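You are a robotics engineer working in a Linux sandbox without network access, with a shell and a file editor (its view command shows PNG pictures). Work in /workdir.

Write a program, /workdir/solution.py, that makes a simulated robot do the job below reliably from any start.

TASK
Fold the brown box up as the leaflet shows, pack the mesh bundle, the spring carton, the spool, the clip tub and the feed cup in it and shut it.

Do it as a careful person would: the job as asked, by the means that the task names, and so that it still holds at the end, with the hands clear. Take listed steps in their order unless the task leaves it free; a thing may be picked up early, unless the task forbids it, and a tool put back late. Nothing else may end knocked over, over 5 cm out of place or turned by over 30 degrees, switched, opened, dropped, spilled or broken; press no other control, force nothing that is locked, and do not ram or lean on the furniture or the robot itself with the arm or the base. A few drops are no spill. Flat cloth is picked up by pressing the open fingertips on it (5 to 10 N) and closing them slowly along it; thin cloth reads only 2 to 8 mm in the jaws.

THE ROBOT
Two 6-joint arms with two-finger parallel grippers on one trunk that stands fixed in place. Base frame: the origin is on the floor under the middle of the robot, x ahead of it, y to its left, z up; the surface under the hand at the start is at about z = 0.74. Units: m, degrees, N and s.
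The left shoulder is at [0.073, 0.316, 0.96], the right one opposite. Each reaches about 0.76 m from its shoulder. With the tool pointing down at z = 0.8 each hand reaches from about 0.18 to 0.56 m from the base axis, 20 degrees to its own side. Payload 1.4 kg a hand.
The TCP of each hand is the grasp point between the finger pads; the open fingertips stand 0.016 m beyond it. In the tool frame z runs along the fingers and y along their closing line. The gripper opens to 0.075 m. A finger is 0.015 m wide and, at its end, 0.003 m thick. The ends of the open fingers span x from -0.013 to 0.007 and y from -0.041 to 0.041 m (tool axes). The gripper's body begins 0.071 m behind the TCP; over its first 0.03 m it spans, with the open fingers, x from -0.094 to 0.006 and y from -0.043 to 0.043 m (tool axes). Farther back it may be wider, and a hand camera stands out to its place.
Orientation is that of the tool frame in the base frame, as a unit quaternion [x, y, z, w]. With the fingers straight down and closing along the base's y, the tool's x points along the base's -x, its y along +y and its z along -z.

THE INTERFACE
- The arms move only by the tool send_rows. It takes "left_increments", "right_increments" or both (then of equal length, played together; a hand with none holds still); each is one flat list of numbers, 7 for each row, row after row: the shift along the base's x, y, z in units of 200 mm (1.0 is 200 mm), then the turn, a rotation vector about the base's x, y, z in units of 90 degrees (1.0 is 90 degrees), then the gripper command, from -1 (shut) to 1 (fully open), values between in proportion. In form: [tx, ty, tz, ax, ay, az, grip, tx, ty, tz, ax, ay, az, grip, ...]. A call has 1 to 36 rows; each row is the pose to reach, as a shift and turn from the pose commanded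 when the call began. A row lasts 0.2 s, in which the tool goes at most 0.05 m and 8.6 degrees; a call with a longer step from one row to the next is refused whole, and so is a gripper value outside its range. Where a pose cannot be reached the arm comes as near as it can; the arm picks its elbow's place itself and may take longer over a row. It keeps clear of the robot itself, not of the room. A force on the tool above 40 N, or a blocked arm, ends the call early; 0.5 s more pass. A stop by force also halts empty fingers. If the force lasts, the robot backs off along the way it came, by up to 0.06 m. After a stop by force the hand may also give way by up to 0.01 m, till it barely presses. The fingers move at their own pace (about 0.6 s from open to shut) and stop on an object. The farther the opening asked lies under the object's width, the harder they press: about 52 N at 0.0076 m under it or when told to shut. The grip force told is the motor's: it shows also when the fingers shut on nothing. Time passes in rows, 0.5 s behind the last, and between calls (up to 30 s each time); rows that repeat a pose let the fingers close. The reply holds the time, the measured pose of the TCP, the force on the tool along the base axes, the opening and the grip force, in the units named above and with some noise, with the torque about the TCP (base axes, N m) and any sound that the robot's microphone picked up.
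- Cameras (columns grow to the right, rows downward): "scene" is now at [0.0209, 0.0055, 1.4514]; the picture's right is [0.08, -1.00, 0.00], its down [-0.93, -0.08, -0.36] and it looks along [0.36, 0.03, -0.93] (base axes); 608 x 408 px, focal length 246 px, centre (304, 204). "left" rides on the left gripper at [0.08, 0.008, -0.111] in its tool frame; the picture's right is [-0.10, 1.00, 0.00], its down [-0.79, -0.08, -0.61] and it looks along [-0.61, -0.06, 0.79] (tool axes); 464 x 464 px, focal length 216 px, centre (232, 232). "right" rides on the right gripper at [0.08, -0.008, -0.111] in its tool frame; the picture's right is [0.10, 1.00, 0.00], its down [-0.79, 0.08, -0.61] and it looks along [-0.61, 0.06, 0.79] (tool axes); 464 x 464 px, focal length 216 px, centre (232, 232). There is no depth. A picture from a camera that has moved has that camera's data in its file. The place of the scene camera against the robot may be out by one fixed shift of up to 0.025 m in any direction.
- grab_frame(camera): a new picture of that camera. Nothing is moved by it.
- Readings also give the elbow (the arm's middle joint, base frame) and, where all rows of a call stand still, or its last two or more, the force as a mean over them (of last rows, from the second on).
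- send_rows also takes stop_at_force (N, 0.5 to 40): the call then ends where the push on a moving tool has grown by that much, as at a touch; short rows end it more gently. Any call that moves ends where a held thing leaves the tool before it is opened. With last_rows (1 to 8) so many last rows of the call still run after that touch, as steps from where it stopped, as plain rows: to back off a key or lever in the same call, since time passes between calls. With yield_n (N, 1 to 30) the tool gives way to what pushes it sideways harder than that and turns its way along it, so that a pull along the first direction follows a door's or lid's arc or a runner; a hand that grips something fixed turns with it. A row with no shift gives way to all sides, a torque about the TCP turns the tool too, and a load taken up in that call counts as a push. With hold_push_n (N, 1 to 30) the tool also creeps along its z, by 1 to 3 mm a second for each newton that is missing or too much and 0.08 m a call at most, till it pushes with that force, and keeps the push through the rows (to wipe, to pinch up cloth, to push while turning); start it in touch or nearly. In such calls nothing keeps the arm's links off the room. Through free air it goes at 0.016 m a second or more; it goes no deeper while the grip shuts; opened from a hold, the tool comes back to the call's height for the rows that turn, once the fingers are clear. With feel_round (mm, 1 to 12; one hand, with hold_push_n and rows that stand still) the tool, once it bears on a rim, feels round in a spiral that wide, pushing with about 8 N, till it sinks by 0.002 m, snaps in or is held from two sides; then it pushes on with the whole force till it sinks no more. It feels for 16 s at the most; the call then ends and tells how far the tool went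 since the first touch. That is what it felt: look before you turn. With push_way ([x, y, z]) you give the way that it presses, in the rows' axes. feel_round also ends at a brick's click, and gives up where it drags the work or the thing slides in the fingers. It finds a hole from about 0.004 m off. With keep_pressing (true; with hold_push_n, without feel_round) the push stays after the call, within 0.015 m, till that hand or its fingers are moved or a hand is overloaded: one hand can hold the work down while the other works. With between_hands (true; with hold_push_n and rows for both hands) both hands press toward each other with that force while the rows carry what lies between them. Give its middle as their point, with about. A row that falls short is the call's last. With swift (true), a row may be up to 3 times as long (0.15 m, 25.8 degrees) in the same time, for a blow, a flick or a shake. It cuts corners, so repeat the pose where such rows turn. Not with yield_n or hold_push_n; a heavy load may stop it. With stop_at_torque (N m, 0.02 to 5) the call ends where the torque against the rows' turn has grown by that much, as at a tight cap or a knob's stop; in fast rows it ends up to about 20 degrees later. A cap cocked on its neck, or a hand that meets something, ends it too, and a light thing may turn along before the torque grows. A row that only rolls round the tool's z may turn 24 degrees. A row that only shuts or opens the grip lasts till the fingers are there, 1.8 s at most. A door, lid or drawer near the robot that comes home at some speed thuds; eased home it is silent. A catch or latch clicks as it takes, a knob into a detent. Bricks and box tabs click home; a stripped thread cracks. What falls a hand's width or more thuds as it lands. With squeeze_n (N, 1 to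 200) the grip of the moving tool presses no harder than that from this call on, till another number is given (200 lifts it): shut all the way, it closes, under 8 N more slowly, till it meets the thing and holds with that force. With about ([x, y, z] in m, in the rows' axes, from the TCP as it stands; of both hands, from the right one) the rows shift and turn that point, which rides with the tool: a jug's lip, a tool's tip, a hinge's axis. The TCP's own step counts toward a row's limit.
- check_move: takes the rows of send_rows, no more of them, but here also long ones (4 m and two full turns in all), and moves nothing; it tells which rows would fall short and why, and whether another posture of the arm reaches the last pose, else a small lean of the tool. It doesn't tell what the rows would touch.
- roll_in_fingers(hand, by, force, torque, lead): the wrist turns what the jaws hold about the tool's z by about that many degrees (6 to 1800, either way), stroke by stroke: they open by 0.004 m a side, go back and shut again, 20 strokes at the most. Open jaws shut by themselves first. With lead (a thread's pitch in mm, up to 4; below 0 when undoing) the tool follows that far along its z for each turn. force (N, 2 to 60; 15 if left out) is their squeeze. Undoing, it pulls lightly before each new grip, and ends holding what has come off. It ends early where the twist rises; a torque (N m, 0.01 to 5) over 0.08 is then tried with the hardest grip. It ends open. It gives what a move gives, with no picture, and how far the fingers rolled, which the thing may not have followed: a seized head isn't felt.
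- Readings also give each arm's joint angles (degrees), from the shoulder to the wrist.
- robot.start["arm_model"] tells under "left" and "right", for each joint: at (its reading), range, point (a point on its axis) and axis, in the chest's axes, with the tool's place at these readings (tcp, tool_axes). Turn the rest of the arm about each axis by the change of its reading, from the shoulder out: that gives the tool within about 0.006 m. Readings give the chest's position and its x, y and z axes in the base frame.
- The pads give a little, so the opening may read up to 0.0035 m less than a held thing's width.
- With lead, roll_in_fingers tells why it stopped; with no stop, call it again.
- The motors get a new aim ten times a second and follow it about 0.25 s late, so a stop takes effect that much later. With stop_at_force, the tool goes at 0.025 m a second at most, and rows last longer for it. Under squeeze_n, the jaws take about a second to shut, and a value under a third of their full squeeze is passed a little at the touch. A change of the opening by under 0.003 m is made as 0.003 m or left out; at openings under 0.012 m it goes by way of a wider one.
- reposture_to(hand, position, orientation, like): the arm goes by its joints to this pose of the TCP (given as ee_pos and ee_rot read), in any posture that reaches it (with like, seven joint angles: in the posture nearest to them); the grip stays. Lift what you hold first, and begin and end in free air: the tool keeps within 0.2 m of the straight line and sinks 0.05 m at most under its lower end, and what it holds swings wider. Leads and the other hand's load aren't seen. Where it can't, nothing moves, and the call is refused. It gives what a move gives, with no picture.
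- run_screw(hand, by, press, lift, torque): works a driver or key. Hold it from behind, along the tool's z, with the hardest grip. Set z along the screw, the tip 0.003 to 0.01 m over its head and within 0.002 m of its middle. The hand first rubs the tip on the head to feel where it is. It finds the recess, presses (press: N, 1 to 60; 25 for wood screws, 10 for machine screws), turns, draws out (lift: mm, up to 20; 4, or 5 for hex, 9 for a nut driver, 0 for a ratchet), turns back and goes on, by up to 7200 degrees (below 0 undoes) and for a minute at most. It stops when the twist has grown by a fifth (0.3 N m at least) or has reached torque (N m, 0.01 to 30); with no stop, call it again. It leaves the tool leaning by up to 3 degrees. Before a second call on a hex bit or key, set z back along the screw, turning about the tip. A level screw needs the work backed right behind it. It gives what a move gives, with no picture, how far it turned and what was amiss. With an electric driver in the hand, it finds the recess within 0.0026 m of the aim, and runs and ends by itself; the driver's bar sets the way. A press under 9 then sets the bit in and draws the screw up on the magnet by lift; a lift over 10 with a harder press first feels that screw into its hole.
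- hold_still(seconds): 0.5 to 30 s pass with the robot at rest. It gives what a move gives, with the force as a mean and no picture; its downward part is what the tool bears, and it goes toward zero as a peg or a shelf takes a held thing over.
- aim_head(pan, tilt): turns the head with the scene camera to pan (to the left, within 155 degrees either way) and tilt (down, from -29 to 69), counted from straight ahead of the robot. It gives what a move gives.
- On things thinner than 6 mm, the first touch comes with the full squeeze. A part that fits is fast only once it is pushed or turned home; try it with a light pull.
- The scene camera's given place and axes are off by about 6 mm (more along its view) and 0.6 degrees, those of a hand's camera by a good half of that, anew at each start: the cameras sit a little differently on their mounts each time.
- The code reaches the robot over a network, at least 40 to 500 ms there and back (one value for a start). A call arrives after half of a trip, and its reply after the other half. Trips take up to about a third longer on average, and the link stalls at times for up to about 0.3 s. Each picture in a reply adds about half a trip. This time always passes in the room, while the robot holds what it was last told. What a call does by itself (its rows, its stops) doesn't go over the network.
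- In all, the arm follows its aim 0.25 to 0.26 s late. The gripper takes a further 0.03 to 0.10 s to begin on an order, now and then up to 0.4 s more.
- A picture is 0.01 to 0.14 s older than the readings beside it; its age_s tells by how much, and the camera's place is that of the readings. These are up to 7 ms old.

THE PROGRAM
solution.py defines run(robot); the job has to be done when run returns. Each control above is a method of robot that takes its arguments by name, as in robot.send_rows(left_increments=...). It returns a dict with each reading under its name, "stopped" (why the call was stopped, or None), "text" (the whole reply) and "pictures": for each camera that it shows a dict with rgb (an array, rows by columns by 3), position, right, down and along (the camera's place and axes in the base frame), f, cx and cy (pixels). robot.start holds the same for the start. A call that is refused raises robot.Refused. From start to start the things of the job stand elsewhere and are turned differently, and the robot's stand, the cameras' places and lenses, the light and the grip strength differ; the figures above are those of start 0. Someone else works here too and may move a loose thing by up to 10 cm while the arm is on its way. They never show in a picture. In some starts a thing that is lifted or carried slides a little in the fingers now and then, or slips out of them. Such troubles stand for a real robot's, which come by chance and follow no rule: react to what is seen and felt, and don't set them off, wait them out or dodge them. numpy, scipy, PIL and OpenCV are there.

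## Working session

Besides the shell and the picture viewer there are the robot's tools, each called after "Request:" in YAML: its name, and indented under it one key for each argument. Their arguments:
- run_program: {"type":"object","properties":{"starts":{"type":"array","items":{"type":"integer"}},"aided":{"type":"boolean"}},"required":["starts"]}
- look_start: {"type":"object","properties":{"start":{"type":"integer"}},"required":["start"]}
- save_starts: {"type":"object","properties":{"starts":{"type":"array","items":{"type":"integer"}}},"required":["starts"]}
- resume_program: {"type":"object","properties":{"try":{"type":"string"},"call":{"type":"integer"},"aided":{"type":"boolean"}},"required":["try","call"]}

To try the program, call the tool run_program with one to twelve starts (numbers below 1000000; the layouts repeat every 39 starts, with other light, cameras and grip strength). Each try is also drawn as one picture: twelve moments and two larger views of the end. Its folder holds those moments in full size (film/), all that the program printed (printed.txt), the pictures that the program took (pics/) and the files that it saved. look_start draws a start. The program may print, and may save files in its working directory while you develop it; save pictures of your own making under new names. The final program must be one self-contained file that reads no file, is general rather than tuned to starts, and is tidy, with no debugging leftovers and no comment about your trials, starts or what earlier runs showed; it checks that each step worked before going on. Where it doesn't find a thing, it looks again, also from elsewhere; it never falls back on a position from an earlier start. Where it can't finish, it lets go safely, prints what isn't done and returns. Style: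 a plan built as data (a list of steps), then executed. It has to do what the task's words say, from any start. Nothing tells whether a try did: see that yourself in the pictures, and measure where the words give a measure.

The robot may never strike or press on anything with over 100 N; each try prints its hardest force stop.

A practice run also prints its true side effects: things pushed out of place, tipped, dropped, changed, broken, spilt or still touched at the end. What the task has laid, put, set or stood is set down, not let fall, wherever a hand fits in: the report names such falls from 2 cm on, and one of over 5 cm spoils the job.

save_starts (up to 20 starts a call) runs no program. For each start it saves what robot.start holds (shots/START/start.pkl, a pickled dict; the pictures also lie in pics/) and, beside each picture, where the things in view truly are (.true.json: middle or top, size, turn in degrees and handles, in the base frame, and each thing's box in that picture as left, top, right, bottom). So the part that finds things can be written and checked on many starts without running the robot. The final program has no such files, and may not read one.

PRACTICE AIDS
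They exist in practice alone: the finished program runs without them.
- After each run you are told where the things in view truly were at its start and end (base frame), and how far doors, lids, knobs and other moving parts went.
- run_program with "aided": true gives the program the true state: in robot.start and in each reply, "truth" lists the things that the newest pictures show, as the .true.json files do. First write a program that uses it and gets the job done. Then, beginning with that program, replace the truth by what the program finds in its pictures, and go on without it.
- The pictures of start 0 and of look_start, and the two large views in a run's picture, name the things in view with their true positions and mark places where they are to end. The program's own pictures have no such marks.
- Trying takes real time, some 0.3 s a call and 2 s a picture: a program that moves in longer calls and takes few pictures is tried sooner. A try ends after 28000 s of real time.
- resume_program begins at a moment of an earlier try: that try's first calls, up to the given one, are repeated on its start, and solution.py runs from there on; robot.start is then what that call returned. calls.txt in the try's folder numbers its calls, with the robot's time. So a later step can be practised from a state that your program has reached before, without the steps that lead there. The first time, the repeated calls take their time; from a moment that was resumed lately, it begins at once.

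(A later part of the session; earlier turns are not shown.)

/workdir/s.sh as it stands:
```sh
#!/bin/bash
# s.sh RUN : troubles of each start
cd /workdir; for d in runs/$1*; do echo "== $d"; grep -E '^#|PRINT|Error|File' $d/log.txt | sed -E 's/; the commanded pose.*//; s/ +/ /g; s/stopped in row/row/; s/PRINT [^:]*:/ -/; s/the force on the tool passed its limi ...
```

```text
truly, at the start (base frame, m): brown box middle [0.378, 0.003, 0.742], turned 159.0 degrees; mesh bundle middle [0.244, 0.248, 0.75], turned -26.0 degrees; brown box inside top [0.378, 0.001, 0.743], turned 159.0 degrees; spring carton middle [0.222, -0.375, 0.753], turned -138.0 degrees; spool middle [0.315, 0.365, 0.752], turned 48.0 degrees; clip tub middle [0.412, 0.221, 0.754], turned 55.0 degrees; feed cup middle [0.368, -0.49, 0.755], turned -31.0 degrees; brown box lid middle [0.303, -0.194, 0.741], turned to 0.0 degrees (shut 90.0, open 0.0); brown box back wall middle [0.339, -0.098, 0.742], turned to -0.0 degrees (shut 90.0, open 0.0); brown box left lid wing middle [0.398, -0.234, 0.742], turned to 0.0 degrees (shut 90.0, open 0.0); brown box left back ear middle [0.445, -0.138, 0.742], turned to 0.0 degrees (shut 90.0, open 0.0); brown box right front ear middle [0.312, 0.146, 0.741], turned to 0.0 degrees (shut 90.0, open 0.0); brown box lid flap middle [0.267, -0.286, 0.742], turned to 0.0 degrees (shut 90.0, open 0.0); brown box right lid wing middle [0.205, -0.16, 0.741], turned to 0.0 degrees (shut 90.0, open 0.0); brown box right back ear middle [0.234, -0.057, 0.742], turned to 0.0 degrees (shut 90.0, open 0.0); brown box right side middle [0.273, 0.043, 0.742], turned to 0.0 degrees (shut 90.0, open 0.0)
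truly, at the end (base frame, m): brown box middle [0.341, -0.028, 0.741], turned 177.0 degrees; mesh bundle middle [0.3, -0.068, 0.753], turned -3.0 degrees; brown box inside top [0.341, -0.03, 0.743], turned 177.0 degrees; spring carton middle [0.381, -0.071, 0.756], turned 177.0 degrees; spool middle [0.394, 0.001, 0.755], turned 29.0 degrees; clip tub middle [0.338, 0.006, 0.757], turned 52.0 degrees; feed cup middle [0.287, 0.005, 0.758], turned -4.0 degrees; brown box right back ear middle [0.27, -0.107, 0.763], turned to 91.5 degrees (shut 90.0, open 0.0); brown box back wall middle [0.337, -0.115, 0.763], turned to 88.5 degrees (shut 90.0, open 0.0); brown box left back ear middle [0.404, -0.114, 0.763], turned to 91.5 degrees (shut 90.0, open 0.0); brown box wall top middle [0.345, 0.055, 0.785], turned to 77.8 degrees (shut 90.0, open 0.0); brown box front wall middle [0.345, 0.058, 0.763], turned to 89.5 degrees (shut 90.0, open 0.0); brown box lid middle [0.341, -0.034, 0.781], turned to 93.8 degrees (shut 90.0, open 0.0); brown box inner wall middle [0.345, 0.051, 0.765], turned to 101.0 degrees (shut 90.0, open 0.0)
truly, parts that move: brown box lid turns from 90 (shut) to 0 (open) degrees: 0 at the start, -1.5 to 94 on the way, 93.8 at the end; brown box back wall turns from 90 (shut) to 0 (open) degrees: -0 at the start, -0.2 to 90.6 on the way, 88.5 at the end; brown box left lid wing turns from 90 (shut) to 0 (open) degrees: 0 at the start, 0 to 167.2 on the way, 87.5 at the end; brown box left back ear turns from 90 (shut) to 0 (open) degrees: 0 at the start, -13.2 to 172 on the way, 91.5 at the end; brown box right front ear turns from 90 (shut) to 0 (open) degrees: 0 at the start, -33.3 to 154.4 on the way, 89.5 at the end; brown box lid flap turns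 from 90 (shut) to 0 (open) degrees: 0 at the start, 0 to 126.9 on the way, 86.1 at the end; brown box right lid wing turns from 90 (shut) to 0 (open) degrees: 0 at the start, 0 to 165.7 on the way, 89 at the end; brown box right back ear turns from 90 (shut) to 0 (open) degrees: 0 at the start, -33.2 to 172 on the way, 91.5 at the end

start 87: the program ran to its end; ended at 1967 s after 979 calls; force stops 3, the hardest at 40 N; side effects: none; picture: runs/139_start87/film.png
truly, at the start (base frame, m): brown box middle [0.394, 0.124, 0.741], turned 175.0 degrees; mesh bundle middle [0.244, 0.384, 0.75], turned -72.0 degrees; brown box inside top [0.394, 0.123, 0.743], turned 175.0 degrees; spring carton middle [0.402, -0.274, 0.753], turned 45.0 degrees; spool middle [0.331, 0.404, 0.752], turned -98.0 degrees; clip tub middle [0.468, 0.414, 0.754], turned -25.0 degrees; feed cup middle [0.52, -0.25, 0.755], turned 77.0 degrees; brown box right front ear middle [0.292, 0.245, 0.741], turned to -0.0 degrees (shut 90.0, open 0.0); brown box inner wall middle [0.409, 0.281, 0.741], turned to 0.0 degrees (shut 90.0, open 0.0); brown box right back ear middle [0.272, 0.028, 0.741], turned to 0.0 degrees (shut 90.0, open 0.0); brown box wall top middle [0.406, 0.257, 0.741], turned to -0.0 degrees (shut 90.0, open 0.0); brown box right lid wing middle [0.271, -0.079, 0.741], turned to 0.0 degrees (shut 90.0, open 0.0); brown box front wall middle [0.404, 0.232, 0.741], turned to -0.0 degrees (shut 90.0, open 0.0); brown box right side middle [0.281, 0.135, 0.741], turned to 0.0 degrees (shut 90.0, open 0.0); brown box back wall middle [0.384, 0.017, 0.741], turned to -0.0 degrees (shut 90.0, open 0.0); brown box lid middle [0.375, -0.086, 0.741],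 turned to 0.0 degrees (shut 90.0, open 0.0)
truly, at the end (base frame, m): brown box middle [0.344, 0.008, 0.741], turned 176.0 degrees; mesh bundle middle [0.3, -0.028, 0.753], turned -4.0 degrees; brown box inside top [0.343, 0.006, 0.743], turned 176.0 degrees; spring carton middle [0.384, -0.035, 0.756], turned -4.0 degrees; spool middle [0.395, 0.037, 0.755], turned -129.0 degrees; clip tub middle [0.341, 0.043, 0.757], turned -41.0 degrees; feed cup middle [0.292, 0.042, 0.758], turned 106.0 degrees; brown box wall top middle [0.349, 0.091, 0.785], turned to 78.2 degrees (shut 90.0, open 0.0); brown box right front ear middle [0.284, 0.095, 0.763], turned to 89.5 degrees (shut 90.0, open 0.0); brown box front wall middle [0.349, 0.094, 0.763], turned to 89.5 degrees (shut 90.0, open 0.0); brown box inner wall middle [0.349, 0.087, 0.765], turned to 100.6 degrees (shut 90.0, open 0.0); brown box lid flap middle [0.348, 0.083, 0.761], turned to 85.1 degrees (shut 90.0, open 0.0); brown box right back ear middle [0.271, -0.071, 0.763], turned to 90.4 degrees (shut 90.0, open 0.0); brown box back wall middle [0.338, -0.08, 0.763], turned to 87.7 degrees (shut 90.0, open 0.0)
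truly, parts that move: brown box right front ear turns from 90 (shut) to 0 (open) degrees: -0 at the start, -25.9 to 148.2 on the way, 89.5 at the end; brown box inner wall turns from 90 (shut) to 0 (open) degrees: 0 at the start, 0 to 130.6 on the way, 100.6 at the end; brown box right back ear turns from 90 (shut) to 0 (open) degrees: 0 at the start, -25.9 to 172 on the way, 90.4 at the end; brown box wall top turns from 90 (shut) to 0 (open) degrees: -0 at the start, -1.2 to 80.8 on the way, 78.2 at the end; brown box right lid wing turns from 90 (shut) to 0 (open) degrees: 0 at the start, 0 to 165.8 on the way, 90.4 at the end; brown box front wall turns from 90 (shut) to 0 (open) degrees: -0 at the start, -1 to 90.7 on the way, 89.5 at the end; brown box right side turns from 90 (shut) to 0 (open) degrees: 0 at the start, 0 to 145.8 on the way, 89.6 at the end; brown box back wall turns from 90 (shut) to 0 (open) degrees: -0 at the start, -1 to 88.5 on the way, 87.7 at the end

start 89: the program ran to its end; ended at 1985 s after 877 calls; force stops 1, the hardest at 40 N; side effects: none; picture: runs/139_start89/film.png
truly, at the start (base frame, m): brown box middle [0.377, 0.0, 0.741], turned 152.0 degrees; mesh bundle middle [0.327, 0.333, 0.75], turned -59.0 degrees; brown box inside top [0.376, -0.002, 0.743], turned 152.0 degrees; spring carton middle [0.393, -0.487, 0.753], turned 41.0 degrees; spool middle [0.519, 0.219, 0.752], turned 97.0 degrees; clip tub middle [0.355, 0.229, 0.754], turned 56.0 degrees; feed cup middle [0.314, -0.369, 0.755], turned 80.0 degrees; brown box right front ear middle [0.33, 0.151, 0.741], turned to -0.0 degrees (shut 90.0, open 0.0); brown box left lid wing middle [0.366, -0.238, 0.741], turned to 0.0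 degrees (shut 90.0, open 0.0); brown box lid middle [0.277, -0.186, 0.741], turned to 0.0 degrees (shut 90.0, open 0.0); brown box right side middle [0.278, 0.054, 0.741], turned to 0.0 degrees (shut 90.0, open 0.0); brown box left back ear middle [0.425, -0.149, 0.741], turned to 0.0 degrees (shut 90.0, open 0.0); brown box back wall middle [0.326, -0.095, 0.741], turned to -0.0 degrees (shut 90.0, open 0.0); brown box front wall middle [0.429, 0.095, 0.741], turned to -0.0 degrees (shut 90.0, open 0.0); brown box wall top middle [0.44, 0.117, 0.741], turned to -0.0 degrees (shut 90.0, open 0.0); brown box inner wall middle [0.452, 0.138, 0.741], turned to 0.0 degrees (shut 90.0, open 0.0)
truly, at the end (base frame, m): brown box middle [0.336, -0.03, 0.741], turned -178.0 degrees; mesh bundle middle [0.299, -0.072, 0.753], turned 2.0 degrees; brown box inside top [0.336, -0.032, 0.743], turned -178.0 degrees; spring carton middle [0.382, -0.07, 0.756], turned 2.0 degrees; spool middle [0.388, 0.004, 0.755], turned 99.0 degrees; clip tub middle [0.33, 0.001, 0.757], turned 58.0 degrees; feed cup middle [0.279, 0.0, 0.758], turned 113.0 degrees; brown box right back ear middle [0.272, -0.116, 0.763], turned to 89.9 degrees (shut 90.0, open 0.0); brown box back wall middle [0.339, -0.118, 0.763], turned to 87.3 degrees (shut 90.0, open 0.0); brown box wall top middle [0.334, 0.053, 0.785], turned to 77.3 degrees (shut 90.0, open 0.0); brown box left back ear middle [0.406, -0.111, 0.763], turned to 89.9 degrees (shut 90.0, open 0.0); brown box front wall middle [0.334, 0.056, 0.763], turned to 89.5 degrees (shut 90.0, open 0.0); brown box inner wall middle [0.334, 0.049, 0.765], turned to 101.6 degrees (shut 90.0, open 0.0)
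truly, parts that move: brown box right front ear turns from 90 (shut) to 0 (open) degrees: -0 at the start, -36.7 to 156.8 on the way, 89.5 at the end; brown box left lid wing turns from 90 (shut) to 0 (open) degrees: 0 at the start, 0 to 164.6 on the way, 88.9 at the end; brown box lid turns from 90 (shut) to 0 (open) degrees: 0 at the start, -1.2 to 95 on the way, 95 at the end; brown box right side turns from 90 (shut) to 0 (open) degrees: 0 at the start, 0 to 149.2 on the way, 89.6 at the end; brown box left back ear turns from 90 (shut) to 0 (open) degrees: 0 at the start, -15.2 to 172 on the way, 89.9 at the end; brown box back wall turns from 90 (shut) to 0 (open) degrees: -0 at the start, -0.2 to 88.5 on the way, 87.3 at the end; brown box front wall turns from 90 (shut) to 0 (open) degrees: -0 at the start, -0.6 to 90.7 on the way, 89.5 at the end; brown box wall top turns from 90 (shut) to 0 (open) degrees: -0 at the start, -1.5 to 80.3 on the way, 77.3 at the end

start 90: the program ran to its end; ended at 1817 s after 956 calls; force stops 1, the hardest at 40 N; side effects: none; picture: runs/139_start90/film.png
truly, at the start (base frame, m): brown box middle [0.409, -0.05, 0.741], turned 160.0 degrees; mesh bundle middle [0.419, 0.319, 0.75], turned -19.0 degrees; brown box inside top [0.408, -0.052, 0.743], turned 160.0 degrees; spring carton middle [0.455, -0.438, 0.753], turned 129.0 degrees; spool middle [0.586, 0.231, 0.752], turned -11.0 degrees; clip tub middle [0.312, 0.195, 0.754], turned -160.0 degrees; feed cup middle [0.598, -0.355, 0.755], turned 173.0 degrees; brown box right front ear middle [0.34, 0.092, 0.741], turned to -0.0 degrees (shut 90.0, open 0.0); brown box right back ear middle [0.266, -0.113, 0.741], turned to 0.0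 degrees (shut 90.0, open 0.0); brown box right lid wing middle [0.239, -0.217, 0.741], turned to 0.0 degrees (shut 90.0, open 0.0); brown box back wall middle [0.372, -0.152, 0.741], turned to -0.0 degrees (shut 90.0, open 0.0); brown box lid middle [0.338, -0.249, 0.741], turned to 0.0 degrees (shut 90.0, open 0.0); brown box right side middle [0.302, -0.012, 0.741], turned to 0.0 degrees (shut 90.0, open 0.0); brown box inner wall middle [0.462, 0.098, 0.741], turned to 0.0 degrees (shut 90.0, open 0.0); brown box wall top middle [0.454, 0.075, 0.741], turned to -0.0 degrees (shut 90.0, open 0.0); brown box front wall middle [0.445, 0.052, 0.741], turned to -0.0 degrees (shut 90.0, open 0.0)
truly, at the end (base frame, m): brown box middle [0.338, -0.03, 0.741], turned -178.0 degrees; mesh bundle middle [0.302, -0.07, 0.753], turned 2.0 degrees; brown box inside top [0.338, -0.032, 0.743], turned -178.0 degrees; spring carton middle [0.38, -0.067, 0.756], turned -178.0 degrees; spool middle [0.39, 0.004, 0.755], turned 110.0 degrees; clip tub middle [0.333, 0.002, 0.757], turned -157.0 degrees; feed cup middle [0.278, -0.004, 0.758], turned -35.0 degrees; brown box right back ear middle [0.275, -0.116, 0.763], turned to 91.8 degrees (shut 90.0, open 0.0); brown box back wall middle [0.342, -0.117, 0.763], turned to 88.8 degrees (shut 90.0, open 0.0); brown box wall top middle [0.335, 0.053, 0.785], turned to 79.9 degrees (shut 90.0, open 0.0); brown box left back ear middle [0.409, -0.11, 0.763], turned to 91.8 degrees (shut 90.0, open 0.0); brown box front wall middle [0.335, 0.056, 0.763], turned to 89.4 degrees (shut 90.0, open 0.0)
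truly, parts that move: brown box right front ear turns from 90 (shut) to 0 (open) degrees: -0 at the start, -27 to 157.9 on the way, 89.5 at the end; brown box right back ear turns from 90 (shut) to 0 (open) degrees: 0 at the start, -26.9 to 171.2 on the way, 91.8 at the end; brown box right lid wing turns from 90 (shut) to 0 (open) degrees: 0 at the start, 0 to 166.1 on the way, 90.8 at the end; brown box back wall turns from 90 (shut) to 0 (open) degrees: -0 at the start, -0.5 to 88.8 on the way, 88.8 at the end; brown box lid turns from 90 (shut) to 0 (open) degrees: 0 at the start, -1.5 to 93.7 on the way, 93.6 at the end; brown box right side turns from 90 (shut) to 0 (open) degrees: 0 at the start, 0 to 146 on the way, 89.5 at the end; brown box inner wall turns from 90 (shut) to 0 (open) degrees: 0 at the start, 0 to 130 on the way, 99 at the end; brown box wall top turns from 90 (shut) to 0 (open) degrees: -0 at the start, -1.3 to 82.7 on the way, 79.9 at the end

start 91: the program ran to its end; ended at 2437 s after 1114 calls; force stops 2, the hardest at 40 N; side effects: none; picture: runs/139_start91/film.png
truly, at the start (base frame, m): brown box middle [0.392, 0.117, 0.741], turned 141.0 degrees; mesh bundle middle [0.303, 0.477, 0.75], turned -14.0 degrees; brown box inside top [0.391, 0.116, 0.743], turned 141.0 degrees; spring carton middle [0.464, -0.382, 0.753], turned 179.0 degrees; spool middle [0.524, 0.398, 0.752], turned -22.0 degrees; clip tub middle [0.286, 0.368, 0.754], turned 141.0 degrees; feed cup middle [0.462, -0.137, 0.755], turned 15.0 degrees; brown box right front ear middle [0.373, 0.274, 0.741], turned to 0.0 degrees (shut 90.0, open 0.0); brown box right side middle [0.304, 0.188, 0.741], turned to 0.0 degrees (shut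 90.0, open 0.0); brown box front wall middle [0.46, 0.201, 0.741], turned to -0.0 degrees (shut 90.0, open 0.0); brown box wall top middle [0.476, 0.22, 0.741], turned to -0.0 degrees (shut 90.0, open 0.0); brown box inner wall middle [0.491, 0.239, 0.741], turned to 0.0 degrees (shut 90.0, open 0.0); brown box right back ear middle [0.236, 0.104, 0.741], turned to 0.0 degrees (shut 90.0, open 0.0); brown box back wall middle [0.324, 0.033, 0.741], turned to -0.0 degrees (shut 90.0, open 0.0); brown box left front ear middle [0.549, 0.132, 0.741], turned to -0.0 degrees (shut 90.0, open 0.0); brown box left lid wing middle [0.338, -0.115, 0.741], turned to 0.0 degrees (shut 90.0, open 0.0)
truly, at the end (base frame, m): brown box middle [0.34, 0.024, 0.741], turned -179.0 degrees; mesh bundle middle [0.302, -0.015, 0.753], turned 2.0 degrees; brown box inside top [0.34, 0.022, 0.743], turned -179.0 degrees; spring carton middle [0.382, -0.015, 0.756], turned -180.0 degrees; spool middle [0.392, 0.06, 0.755], turned -62.0 degrees; clip tub middle [0.335, 0.059, 0.757], turned 112.0 degrees; feed cup middle [0.282, 0.056, 0.758], turned 16.0 degrees; brown box wall top middle [0.339, 0.108, 0.785], turned to 76.8 degrees (shut 90.0, open 0.0); brown box front wall middle [0.339, 0.111, 0.763], turned to 89.5 degrees (shut 90.0, open 0.0); brown box inner wall middle [0.339, 0.104, 0.765], turned to 102.0 degrees (shut 90.0, open 0.0); brown box lid flap middle [0.339, 0.1, 0.761], turned to 86.1 degrees (shut 90.0, open 0.0); brown box right back ear middle [0.275, -0.06, 0.763], turned to 91.5 degrees (shut 90.0, open 0.0); brown box back wall middle [0.342, -0.063, 0.763], turned to 88.5 degrees (shut 90.0, open 0.0)
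truly, parts that move: brown box right front ear turns from 90 (shut) to 0 (open) degrees: 0 at the start, -23.3 to 155.2 on the way, 89.5 at the end; brown box right side turns from 90 (shut) to 0 (open) degrees: 0 at the start, 0 to 144.7 on the way, 89.5 at the end; brown box front wall turns from 90 (shut) to 0 (open) degrees: -0 at the start, -0.5 to 91.4 on the way, 89.5 at the end; brown box wall top turns from 90 (shut) to 0 (open) degrees: -0 at the start, -1.6 to 79.5 on the way, 76.8 at the end; brown box inner wall turns from 90 (shut) to 0 (open) degrees: 0 at the start, 0 to 130.9 on the way, 102 at the end; brown box right back ear turns from 90 (shut) to 0 (open) degrees: 0 at the start, -23.3 to 172 on the way, 91.5 at the end; brown box back wall turns from 90 (shut) to 0 (open) degrees: -0 at the start, -0.2 to 88.5 on the way, 88.5 at the end; brown box left front ear turns from 90 (shut) to 0 (open) degrees: -0 at the start, -11.2 to 161.7 on the way, 89.5 at the end

start 92: the program ran to its end; ended at 1732 s after 900 calls; force stops 1, the hardest at 40 N; side effects: none; picture: runs/139_start92/film.png
truly, at the start (base frame, m): brown box middle [0.508, 0.057, 0.741], turned -169.0 degrees; mesh bundle middle [0.644, 0.272, 0.75], turned -153.0 degrees; brown box inside top [0.508, 0.056, 0.743], turned -169.0 degrees; spring carton middle [0.545, -0.431, 0.753], turned -179.0 degrees; spool middle [0.781, 0.284, 0.752], turned -92.0 degrees; clip tub middle [0.519, 0.432, 0.754], turned 72.0 degrees; feed cup middle [0.347, -0.256, 0.755], turned -164.0 degrees; brown box right back ear middle [0.418, -0.07, 0.741], turned to 0.0 degrees (shut 90.0, open 0.0); brown box right side middle [0.397, 0.035, 0.741], turned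 to 0.0 degrees (shut 90.0, open 0.0); brown box right lid wing middle [0.448, -0.173, 0.741], turned to 0.0 degrees (shut 90.0, open 0.0); brown box right front ear middle [0.376, 0.144, 0.741], turned to -0.0 degrees (shut 90.0, open 0.0); brown box back wall middle [0.529, -0.049, 0.741], turned to -0.0 degrees (shut 90.0, open 0.0); brown box lid middle [0.549, -0.15, 0.741], turned to 0.0 degrees (shut 90.0, open 0.0); brown box inner wall middle [0.477, 0.212, 0.741], turned to 0.0 degrees (shut 90.0, open 0.0); brown box front wall middle [0.487, 0.164, 0.741], turned to -0.0 degrees (shut 90.0, open 0.0); brown box wall top middle [0.482, 0.188, 0.741], turned to -0.0 degrees (shut 90.0, open 0.0)
truly, at the end (base frame, m): brown box middle [0.387, 0.013, 0.741], turned -178.0 degrees; mesh bundle middle [0.347, -0.025, 0.753], turned -178.0 degrees; brown box inside top [0.387, 0.012, 0.743], turned -178.0 degrees; spring carton middle [0.427, -0.027, 0.756], turned -178.0 degrees; spool middle [0.436, 0.049, 0.755], turned -120.0 degrees; clip tub middle [0.382, 0.046, 0.757], turned -3.0 degrees; feed cup middle [0.328, 0.044, 0.758], turned -163.0 degrees; brown box right front ear middle [0.32, 0.095, 0.763], turned to 89.6 degrees (shut 90.0, open 0.0); brown box wall top middle [0.384, 0.097, 0.785], turned to 77.1 degrees (shut 90.0, open 0.0); brown box right back ear middle [0.322, -0.071, 0.763], turned to 90.5 degrees (shut 90.0, open 0.0); brown box front wall middle [0.384, 0.1, 0.763], turned to 89.5 degrees (shut 90.0, open 0.0); brown box inner wall middle [0.384, 0.093, 0.765], turned to 101.7 degrees (shut 90.0, open 0.0); brown box lid flap middle [0.385, 0.089, 0.763], turned to 85.4 degrees (shut 90.0, open 0.0); brown box back wall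 middle [0.389, -0.074, 0.763], turned to 87.3 degrees (shut 90.0, open 0.0)
truly, parts that move: brown box right back ear turns from 90 (shut) to 0 (open) degrees: 0 at the start, -24.9 to 172 on the way, 90.5 at the end; brown box right side turns from 90 (shut) to 0 (open) degrees: 0 at the start, 0 to 145.4 on the way, 89.5 at the end; brown box right lid wing turns from 90 (shut) to 0 (open) degrees: 0 at the start, 0 to 167.6 on the way, 88.8 at the end; brown box right front ear turns from 90 (shut) to 0 (open) degrees: -0 at the start, -24.9 to 152.1 on the way, 89.6 at the end; brown box back wall turns from 90 (shut) to 0 (open) degrees: -0 at the start, -0.4 to 87.3 on the way, 87.3 at the end; brown box lid turns from 90 (shut) to 0 (open) degrees: 0 at the start, -1.2 to 94.3 on the way, 94.3 at the end; brown box inner wall turns from 90 (shut) to 0 (open) degrees: 0 at the start, 0 to 130.5 on the way, 101.7 at the end; brown box front wall turns from 90 (shut) to 0 (open) degrees: -0 at the start, -0.5 to 90.8 on the way, 89.5 at the end

start 93: the program ran to its end; ended at 1767 s after 882 calls; force stops 2, the hardest at 40 N; side effects: none; picture: runs/139_start93/film.png
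truly, at the start (base frame, m): brown box middle [0.357, 0.178, 0.741], turned -176.0 degrees; mesh bundle middle [0.318, 0.503, 0.75], turned -113.0 degrees; brown box inside top [0.357, 0.176, 0.743], turned -176.0 degrees; spring carton middle [0.412, -0.193, 0.753], turned 178.0 degrees; spool middle [0.33, 0.408, 0.752], turned -98.0 degrees; clip tub middle [0.481, 0.421, 0.754], turned 12.0 degrees; feed cup middle [0.549, -0.202, 0.755], turned 34.0 degrees; brown box right lid wing middle [0.269, -0.043, 0.741], turned to 0.0 degrees (shut 90.0, open 0.0); brown box right back ear middle [0.252, 0.063, 0.741], turned to 0.0 degrees (shut 90.0, open 0.0); brown box lid middle [0.372, -0.033, 0.741], turned to 0.0 degrees (shut 90.0, open 0.0); brown box back wall middle [0.365, 0.07, 0.741], turned to -0.0 degrees (shut 90.0, open 0.0); brown box inner wall middle [0.346, 0.335, 0.741], turned to 0.0 degrees (shut 90.0, open 0.0); brown box wall top middle [0.348, 0.311, 0.741], turned to -0.0 degrees (shut 90.0, open 0.0); brown box front wall middle [0.35, 0.286, 0.741], turned to -0.0 degrees (shut 90.0, open 0.0); brown box right front ear middle [0.237, 0.28, 0.741], turned to -0.0 degrees (shut 90.0, open 0.0); brown box lid flap middle [0.379, -0.131, 0.741], turned to 0.0 degrees (shut 90.0, open 0.0)
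truly, at the end (base frame, m): brown box middle [0.341, 0.042, 0.741], turned -179.0 degrees; mesh bundle middle [0.3, 0.002, 0.753], turned -179.0 degrees; brown box inside top [0.341, 0.041, 0.743], turned -179.0 degrees; spring carton middle [0.382, 0.004, 0.756], turned -180.0 degrees; spool middle [0.392, 0.075, 0.755], turned -172.0 degrees; clip tub middle [0.335, 0.076, 0.757], turned -4.0 degrees; feed cup middle [0.282, 0.074, 0.758], turned -32.0 degrees; brown box wall top middle [0.339, 0.126, 0.785], turned to 78.0 degrees (shut 90.0, open 0.0); brown box front wall middle [0.339, 0.129, 0.763], turned to 89.5 degrees (shut 90.0, open 0.0); brown box inner wall middle [0.339, 0.122, 0.765], turned to 100.8 degrees (shut 90.0, open 0.0); brown box lid flap middle [0.339, 0.118, 0.761], turned to 85.8 degrees (shut 90.0, open 0.0); brown box right back ear middle [0.275, -0.041, 0.763], turned to 91.2 degrees (shut 90.0, open 0.0); brown box back wall middle [0.342, -0.045, 0.763], turned to 88.2 degrees (shut 90.0, open 0.0)
truly, parts that move: brown box right lid wing turns from 90 (shut) to 0 (open) degrees: 0 at the start, 0 to 165.7 on the way, 88.5 at the end; brown box right back ear turns from 90 (shut) to 0 (open) degrees: 0 at the start, -25.4 to 172 on the way, 91.2 at the end; brown box lid turns from 90 (shut) to 0 (open) degrees: 0 at the start, -1.5 to 94.2 on the way, 94.1 at the end; brown box back wall turns from 90 (shut) to 0 (open) degrees: -0 at the start, -0.2 to 88.2 on the way, 88.2 at the end; brown box inner wall turns from 90 (shut) to 0 (open) degrees: 0 at the start, 0 to 130.1 on the way, 100.8 at the end; brown box wall top turns from 90 (shut) to 0 (open) degrees: -0 at the start, -1.2 to 80.6 on the way, 78 at the end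; brown box front wall turns from 90 (shut) to 0 (open) degrees: -0 at the start, -0.6 to 90.6 on the way, 89.5 at the end; brown box right front ear turns from 90 (shut) to 0 (open) degrees: -0 at the start, -25.4 to 159.9 on the way, 89.5 at the end

start 94: the program ran to its end; ended at 1826 s after 891 calls; force stops 0; side effects: none; picture: runs/139_start94/film.png
truly, at the start (base frame, m): brown box middle [0.482, 0.04, 0.741], turned 177.0 degrees; mesh bundle middle [0.343, 0.293, 0.75], turned -152.0 degrees; brown box inside top [0.482, 0.038, 0.743], turned 177.0 degrees; spring carton middle [0.297, -0.233, 0.753], turned 103.0 degrees; spool middle [0.657, 0.232, 0.752], turned -60.0 degrees; clip tub middle [0.545, 0.306, 0.754], turned -18.0 degrees; feed cup middle [0.437, -0.436, 0.755], turned 25.0 degrees; brown box right front ear middle [0.376, 0.157, 0.741], turned to -0.0 degrees (shut 90.0, open 0.0); brown box inner wall middle [0.491, 0.197, 0.741], turned to 0.0 degrees (shut 90.0, open 0.0); brown box wall top middle [0.49, 0.173, 0.741], turned to -0.0 degrees (shut 90.0, open 0.0); brown box front wall middle [0.488, 0.148, 0.741], turned to -0.0 degrees (shut 90.0, open 0.0); brown box right lid wing middle [0.367, -0.168, 0.741], turned to 0.0 degrees (shut 90.0, open 0.0); brown box right side middle [0.369, 0.046, 0.741], turned to 0.0 degrees (shut 90.0, open 0.0); brown box right back ear middle [0.363, -0.061, 0.741], turned to 0.0 degrees (shut 90.0, open 0.0); brown box lid middle [0.47, -0.171, 0.741], turned to 0.0 degrees (shut 90.0, open 0.0); brown box left front ear middle [0.601, 0.144, 0.741], turned to -0.0 degrees (shut 90.0, open 0.0)
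truly, at the end (base frame, m): brown box middle [0.338, -0.011, 0.741], turned -180.0 degrees; mesh bundle middle [0.298, -0.049, 0.753], turned -179.0 degrees; brown box inside top [0.338, -0.012, 0.743], turned -180.0 degrees; spring carton middle [0.379, -0.052, 0.756], turned 0.0 degrees; spool middle [0.389, 0.022, 0.755], turned -45.0 degrees; clip tub middle [0.333, 0.023, 0.757], turned 41.0 degrees; feed cup middle [0.279, 0.021, 0.758], turned 39.0 degrees; brown box right back ear middle [0.271, -0.094, 0.763], turned to 92.1 degrees (shut 90.0, open 0.0); brown box back wall middle [0.339, -0.098, 0.763], turned to 88.9 degrees (shut 90.0, open 0.0); brown box wall top middle [0.337, 0.073, 0.785], turned to 77.9 degrees (shut 90.0, open 0.0); brown box left back ear middle [0.406, -0.093, 0.763], turned to 92.1 degrees (shut 90.0, open 0.0); brown box front wall middle [0.337, 0.076, 0.763], turned to 89.5 degrees (shut 90.0, open 0.0); brown box inner wall middle [0.337, 0.069, 0.765], turned to 100.9 degrees (shut 90.0, open 0.0)
truly, parts that move: brown box right front ear turns from 90 (shut) to 0 (open) degrees: -0 at the start, -30.6 to 158.8 on the way, 89.5 at the end; brown box inner wall turns from 90 (shut) to 0 (open) degrees: 0 at the start, 0 to 130.6 on the way, 100.9 at the end; brown box wall top turns from 90 (shut) to 0 (open) degrees: -0 at the start, -1.3 to 80.5 on the way, 77.9 at the end; brown box front wall turns from 90 (shut) to 0 (open) degrees: -0 at the start, -0.5 to 90.8 on the way, 89.5 at the end; brown box right lid wing turns from 90 (shut) to 0 (open) degrees: 0 at the start, 0 to 166.6 on the way, 89.9 at the end; brown box right side turns from 90 (shut) to 0 (open) degrees: 0 at the start, 0 to 147.5 on the way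, 89.5 at the end; brown box right back ear turns from 90 (shut) to 0 (open) degrees: 0 at the start, -30.5 to 169.3 on the way, 92.1 at the end; brown box lid turns from 90 (shut) to 0 (open) degrees: 0 at the start, -1.3 to 93.6 on the way, 93.4 at the end

start 95: the program ran to its end; ended at 1720 s after 913 calls; force stops 1, the hardest at 40 N; side effects: none; picture: runs/139_start95/film.png
truly, at the start (base frame, m): brown box middle [0.411, 0.209, 0.741], turned 173.0 degrees; mesh bundle middle [0.536, 0.513, 0.75], turned -80.0 degrees; brown box inside top [0.41, 0.207, 0.743], turned 173.0 degrees; spring carton middle [0.249, -0.258, 0.753], turned 73.0 degrees; spool middle [0.424, 0.462, 0.752], turned 146.0 degrees; clip tub middle [0.606, 0.379, 0.754], turned 63.0 degrees; feed cup middle [0.494, -0.153, 0.755], turned -151.0 degrees; brown box lid flap middle [0.374, -0.099, 0.741], turned to 0.0 degrees (shut 90.0, open 0.0); brown box right front ear middle [0.311, 0.332, 0.741], turned to -0.0 degrees (shut 90.0, open 0.0); brown box inner wall middle [0.429, 0.365, 0.741], turned to 0.0 degrees (shut 90.0, open 0.0); brown box wall top middle [0.426, 0.341, 0.741], turned to -0.0 degrees (shut 90.0, open 0.0); brown box front wall middle [0.423, 0.316, 0.741], turned to -0.0 degrees (shut 90.0, open 0.0); brown box right side middle [0.298, 0.222, 0.741], turned to 0.0 degrees (shut 90.0, open 0.0); brown box lid middle [0.386, -0.001, 0.741], turned to 0.0 degrees (shut 90.0, open 0.0); brown box right lid wing middle [0.282, 0.008, 0.741], turned to 0.0 degrees (shut 90.0, open 0.0); brown box left lid wing middle [0.488, -0.016, 0.741], turned to 0.0 degrees (shut 90.0, open 0.0)
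truly, at the end (base frame, m): brown box middle [0.338, 0.035, 0.741], turned -178.0 degrees; mesh bundle middle [0.301, -0.005, 0.753], turned 1.0 degrees; brown box inside top [0.338, 0.034, 0.743], turned -178.0 degrees; spring carton middle [0.381, -0.001, 0.756], turned 2.0 degrees; spool middle [0.386, 0.071, 0.755], turned 154.0 degrees; clip tub middle [0.332, 0.069, 0.757], turned 96.0 degrees; feed cup middle [0.279, 0.065, 0.758], turned -163.0 degrees; brown box wall top middle [0.335, 0.119, 0.785], turned to 77.7 degrees (shut 90.0, open 0.0); brown box right front ear middle [0.27, 0.116, 0.763], turned to 89.6 degrees (shut 90.0, open 0.0); brown box front wall middle [0.335, 0.122, 0.763], turned to 89.5 degrees (shut 90.0, open 0.0); brown box inner wall middle [0.335, 0.115, 0.765], turned to 101.1 degrees (shut 90.0, open 0.0); brown box lid flap middle [0.335, 0.111, 0.761], turned to 85.4 degrees (shut 90.0, open 0.0); brown box right back ear middle [0.274, -0.05, 0.763], turned to 90.7 degrees (shut 90.0, open 0.0)
truly, parts that move: brown box lid flap turns from 90 (shut) to 0 (open) degrees: 0 at the start, 0 to 127.2 on the way, 85.4 at the end; brown box right front ear turns from 90 (shut) to 0 (open) degrees: -0 at the start, -29 to 153.5 on the way, 89.6 at the end; brown box inner wall turns from 90 (shut) to 0 (open) degrees: 0 at the start, 0 to 130.3 on the way, 101.1 at the end; brown box wall top turns from 90 (shut) to 0 (open) degrees: -0 at the start, -1.3 to 80 on the way, 77.7 at the end; brown box front wall turns from 90 (shut) to 0 (open) degrees: -0 at the start, -0.5 to 91 on the way, 89.5 at the end; brown box right side turns from 90 (shut) to 0 (open) degrees: 0 at the start, 0 to 147.1 on the way, 89.5 at the end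; brown box lid turns from 90 (shut) to 0 (open) degrees: 0 at the start, -1.4 to 94.4 on the way, 94.4 at the end; brown box right lid wing turns from 90 (shut) to 0 (open) degrees: 0 at the start, 0 to 166.6 on the way, 91.2 at the end
```

```bash
cd /workdir; ./s.sh 139
```

```text
== runs/139_start80
#31 pack the feed cup @829 t1567
  - the feed cup is not in its place
#end @904 t1703 pics 112
== runs/139_start81
#9 square the blank @81 t148
  - row 3 (right hand):  40 N 
  - row 5 (right hand):  40 N 
#22 fold the far lid wing @609 t1084
  - row 7 (right hand):  40 N 
  - row 7 (right hand):  40 N 
#end @975 t1820 pics 114
== runs/139_start83
#end @841 t1765 pics 102
== runs/139_start86
#25 raise the back wall @705 t1286
  - row 3 (right hand):  40 N 
#end @898 t1659 pics 108
== runs/139_start87
#11 fold the far side up @133 t274
  - row 6 (left hand):  40 N 
#29 pack the spool @872 t1759
  - the spool is not in its place
#end @979 t1966 pics 117
== runs/139_start89
#end @877 t1984 pics 108
== runs/139_start90
#end @956 t1817 pics 112
== runs/139_start91
#19 roll the inner wall over and lock its tabs @468 t1011
  - the tabs have not caught
#end @1114 t2436 pics 119
== runs/139_start92
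#end @900 t1732 pics 113
== runs/139_start93
#end @882 t1767 pics 105
== runs/139_start94
#end @891 t1825 pics 108
== runs/139_start95
#end @913 t1720 pics 107
03:13
```

```bash
cd /workdir; ls pics | head -30
```

```text
m.png
m1.png
m2.png
t041_scene.png
t043_left.png
t048_left.png
```

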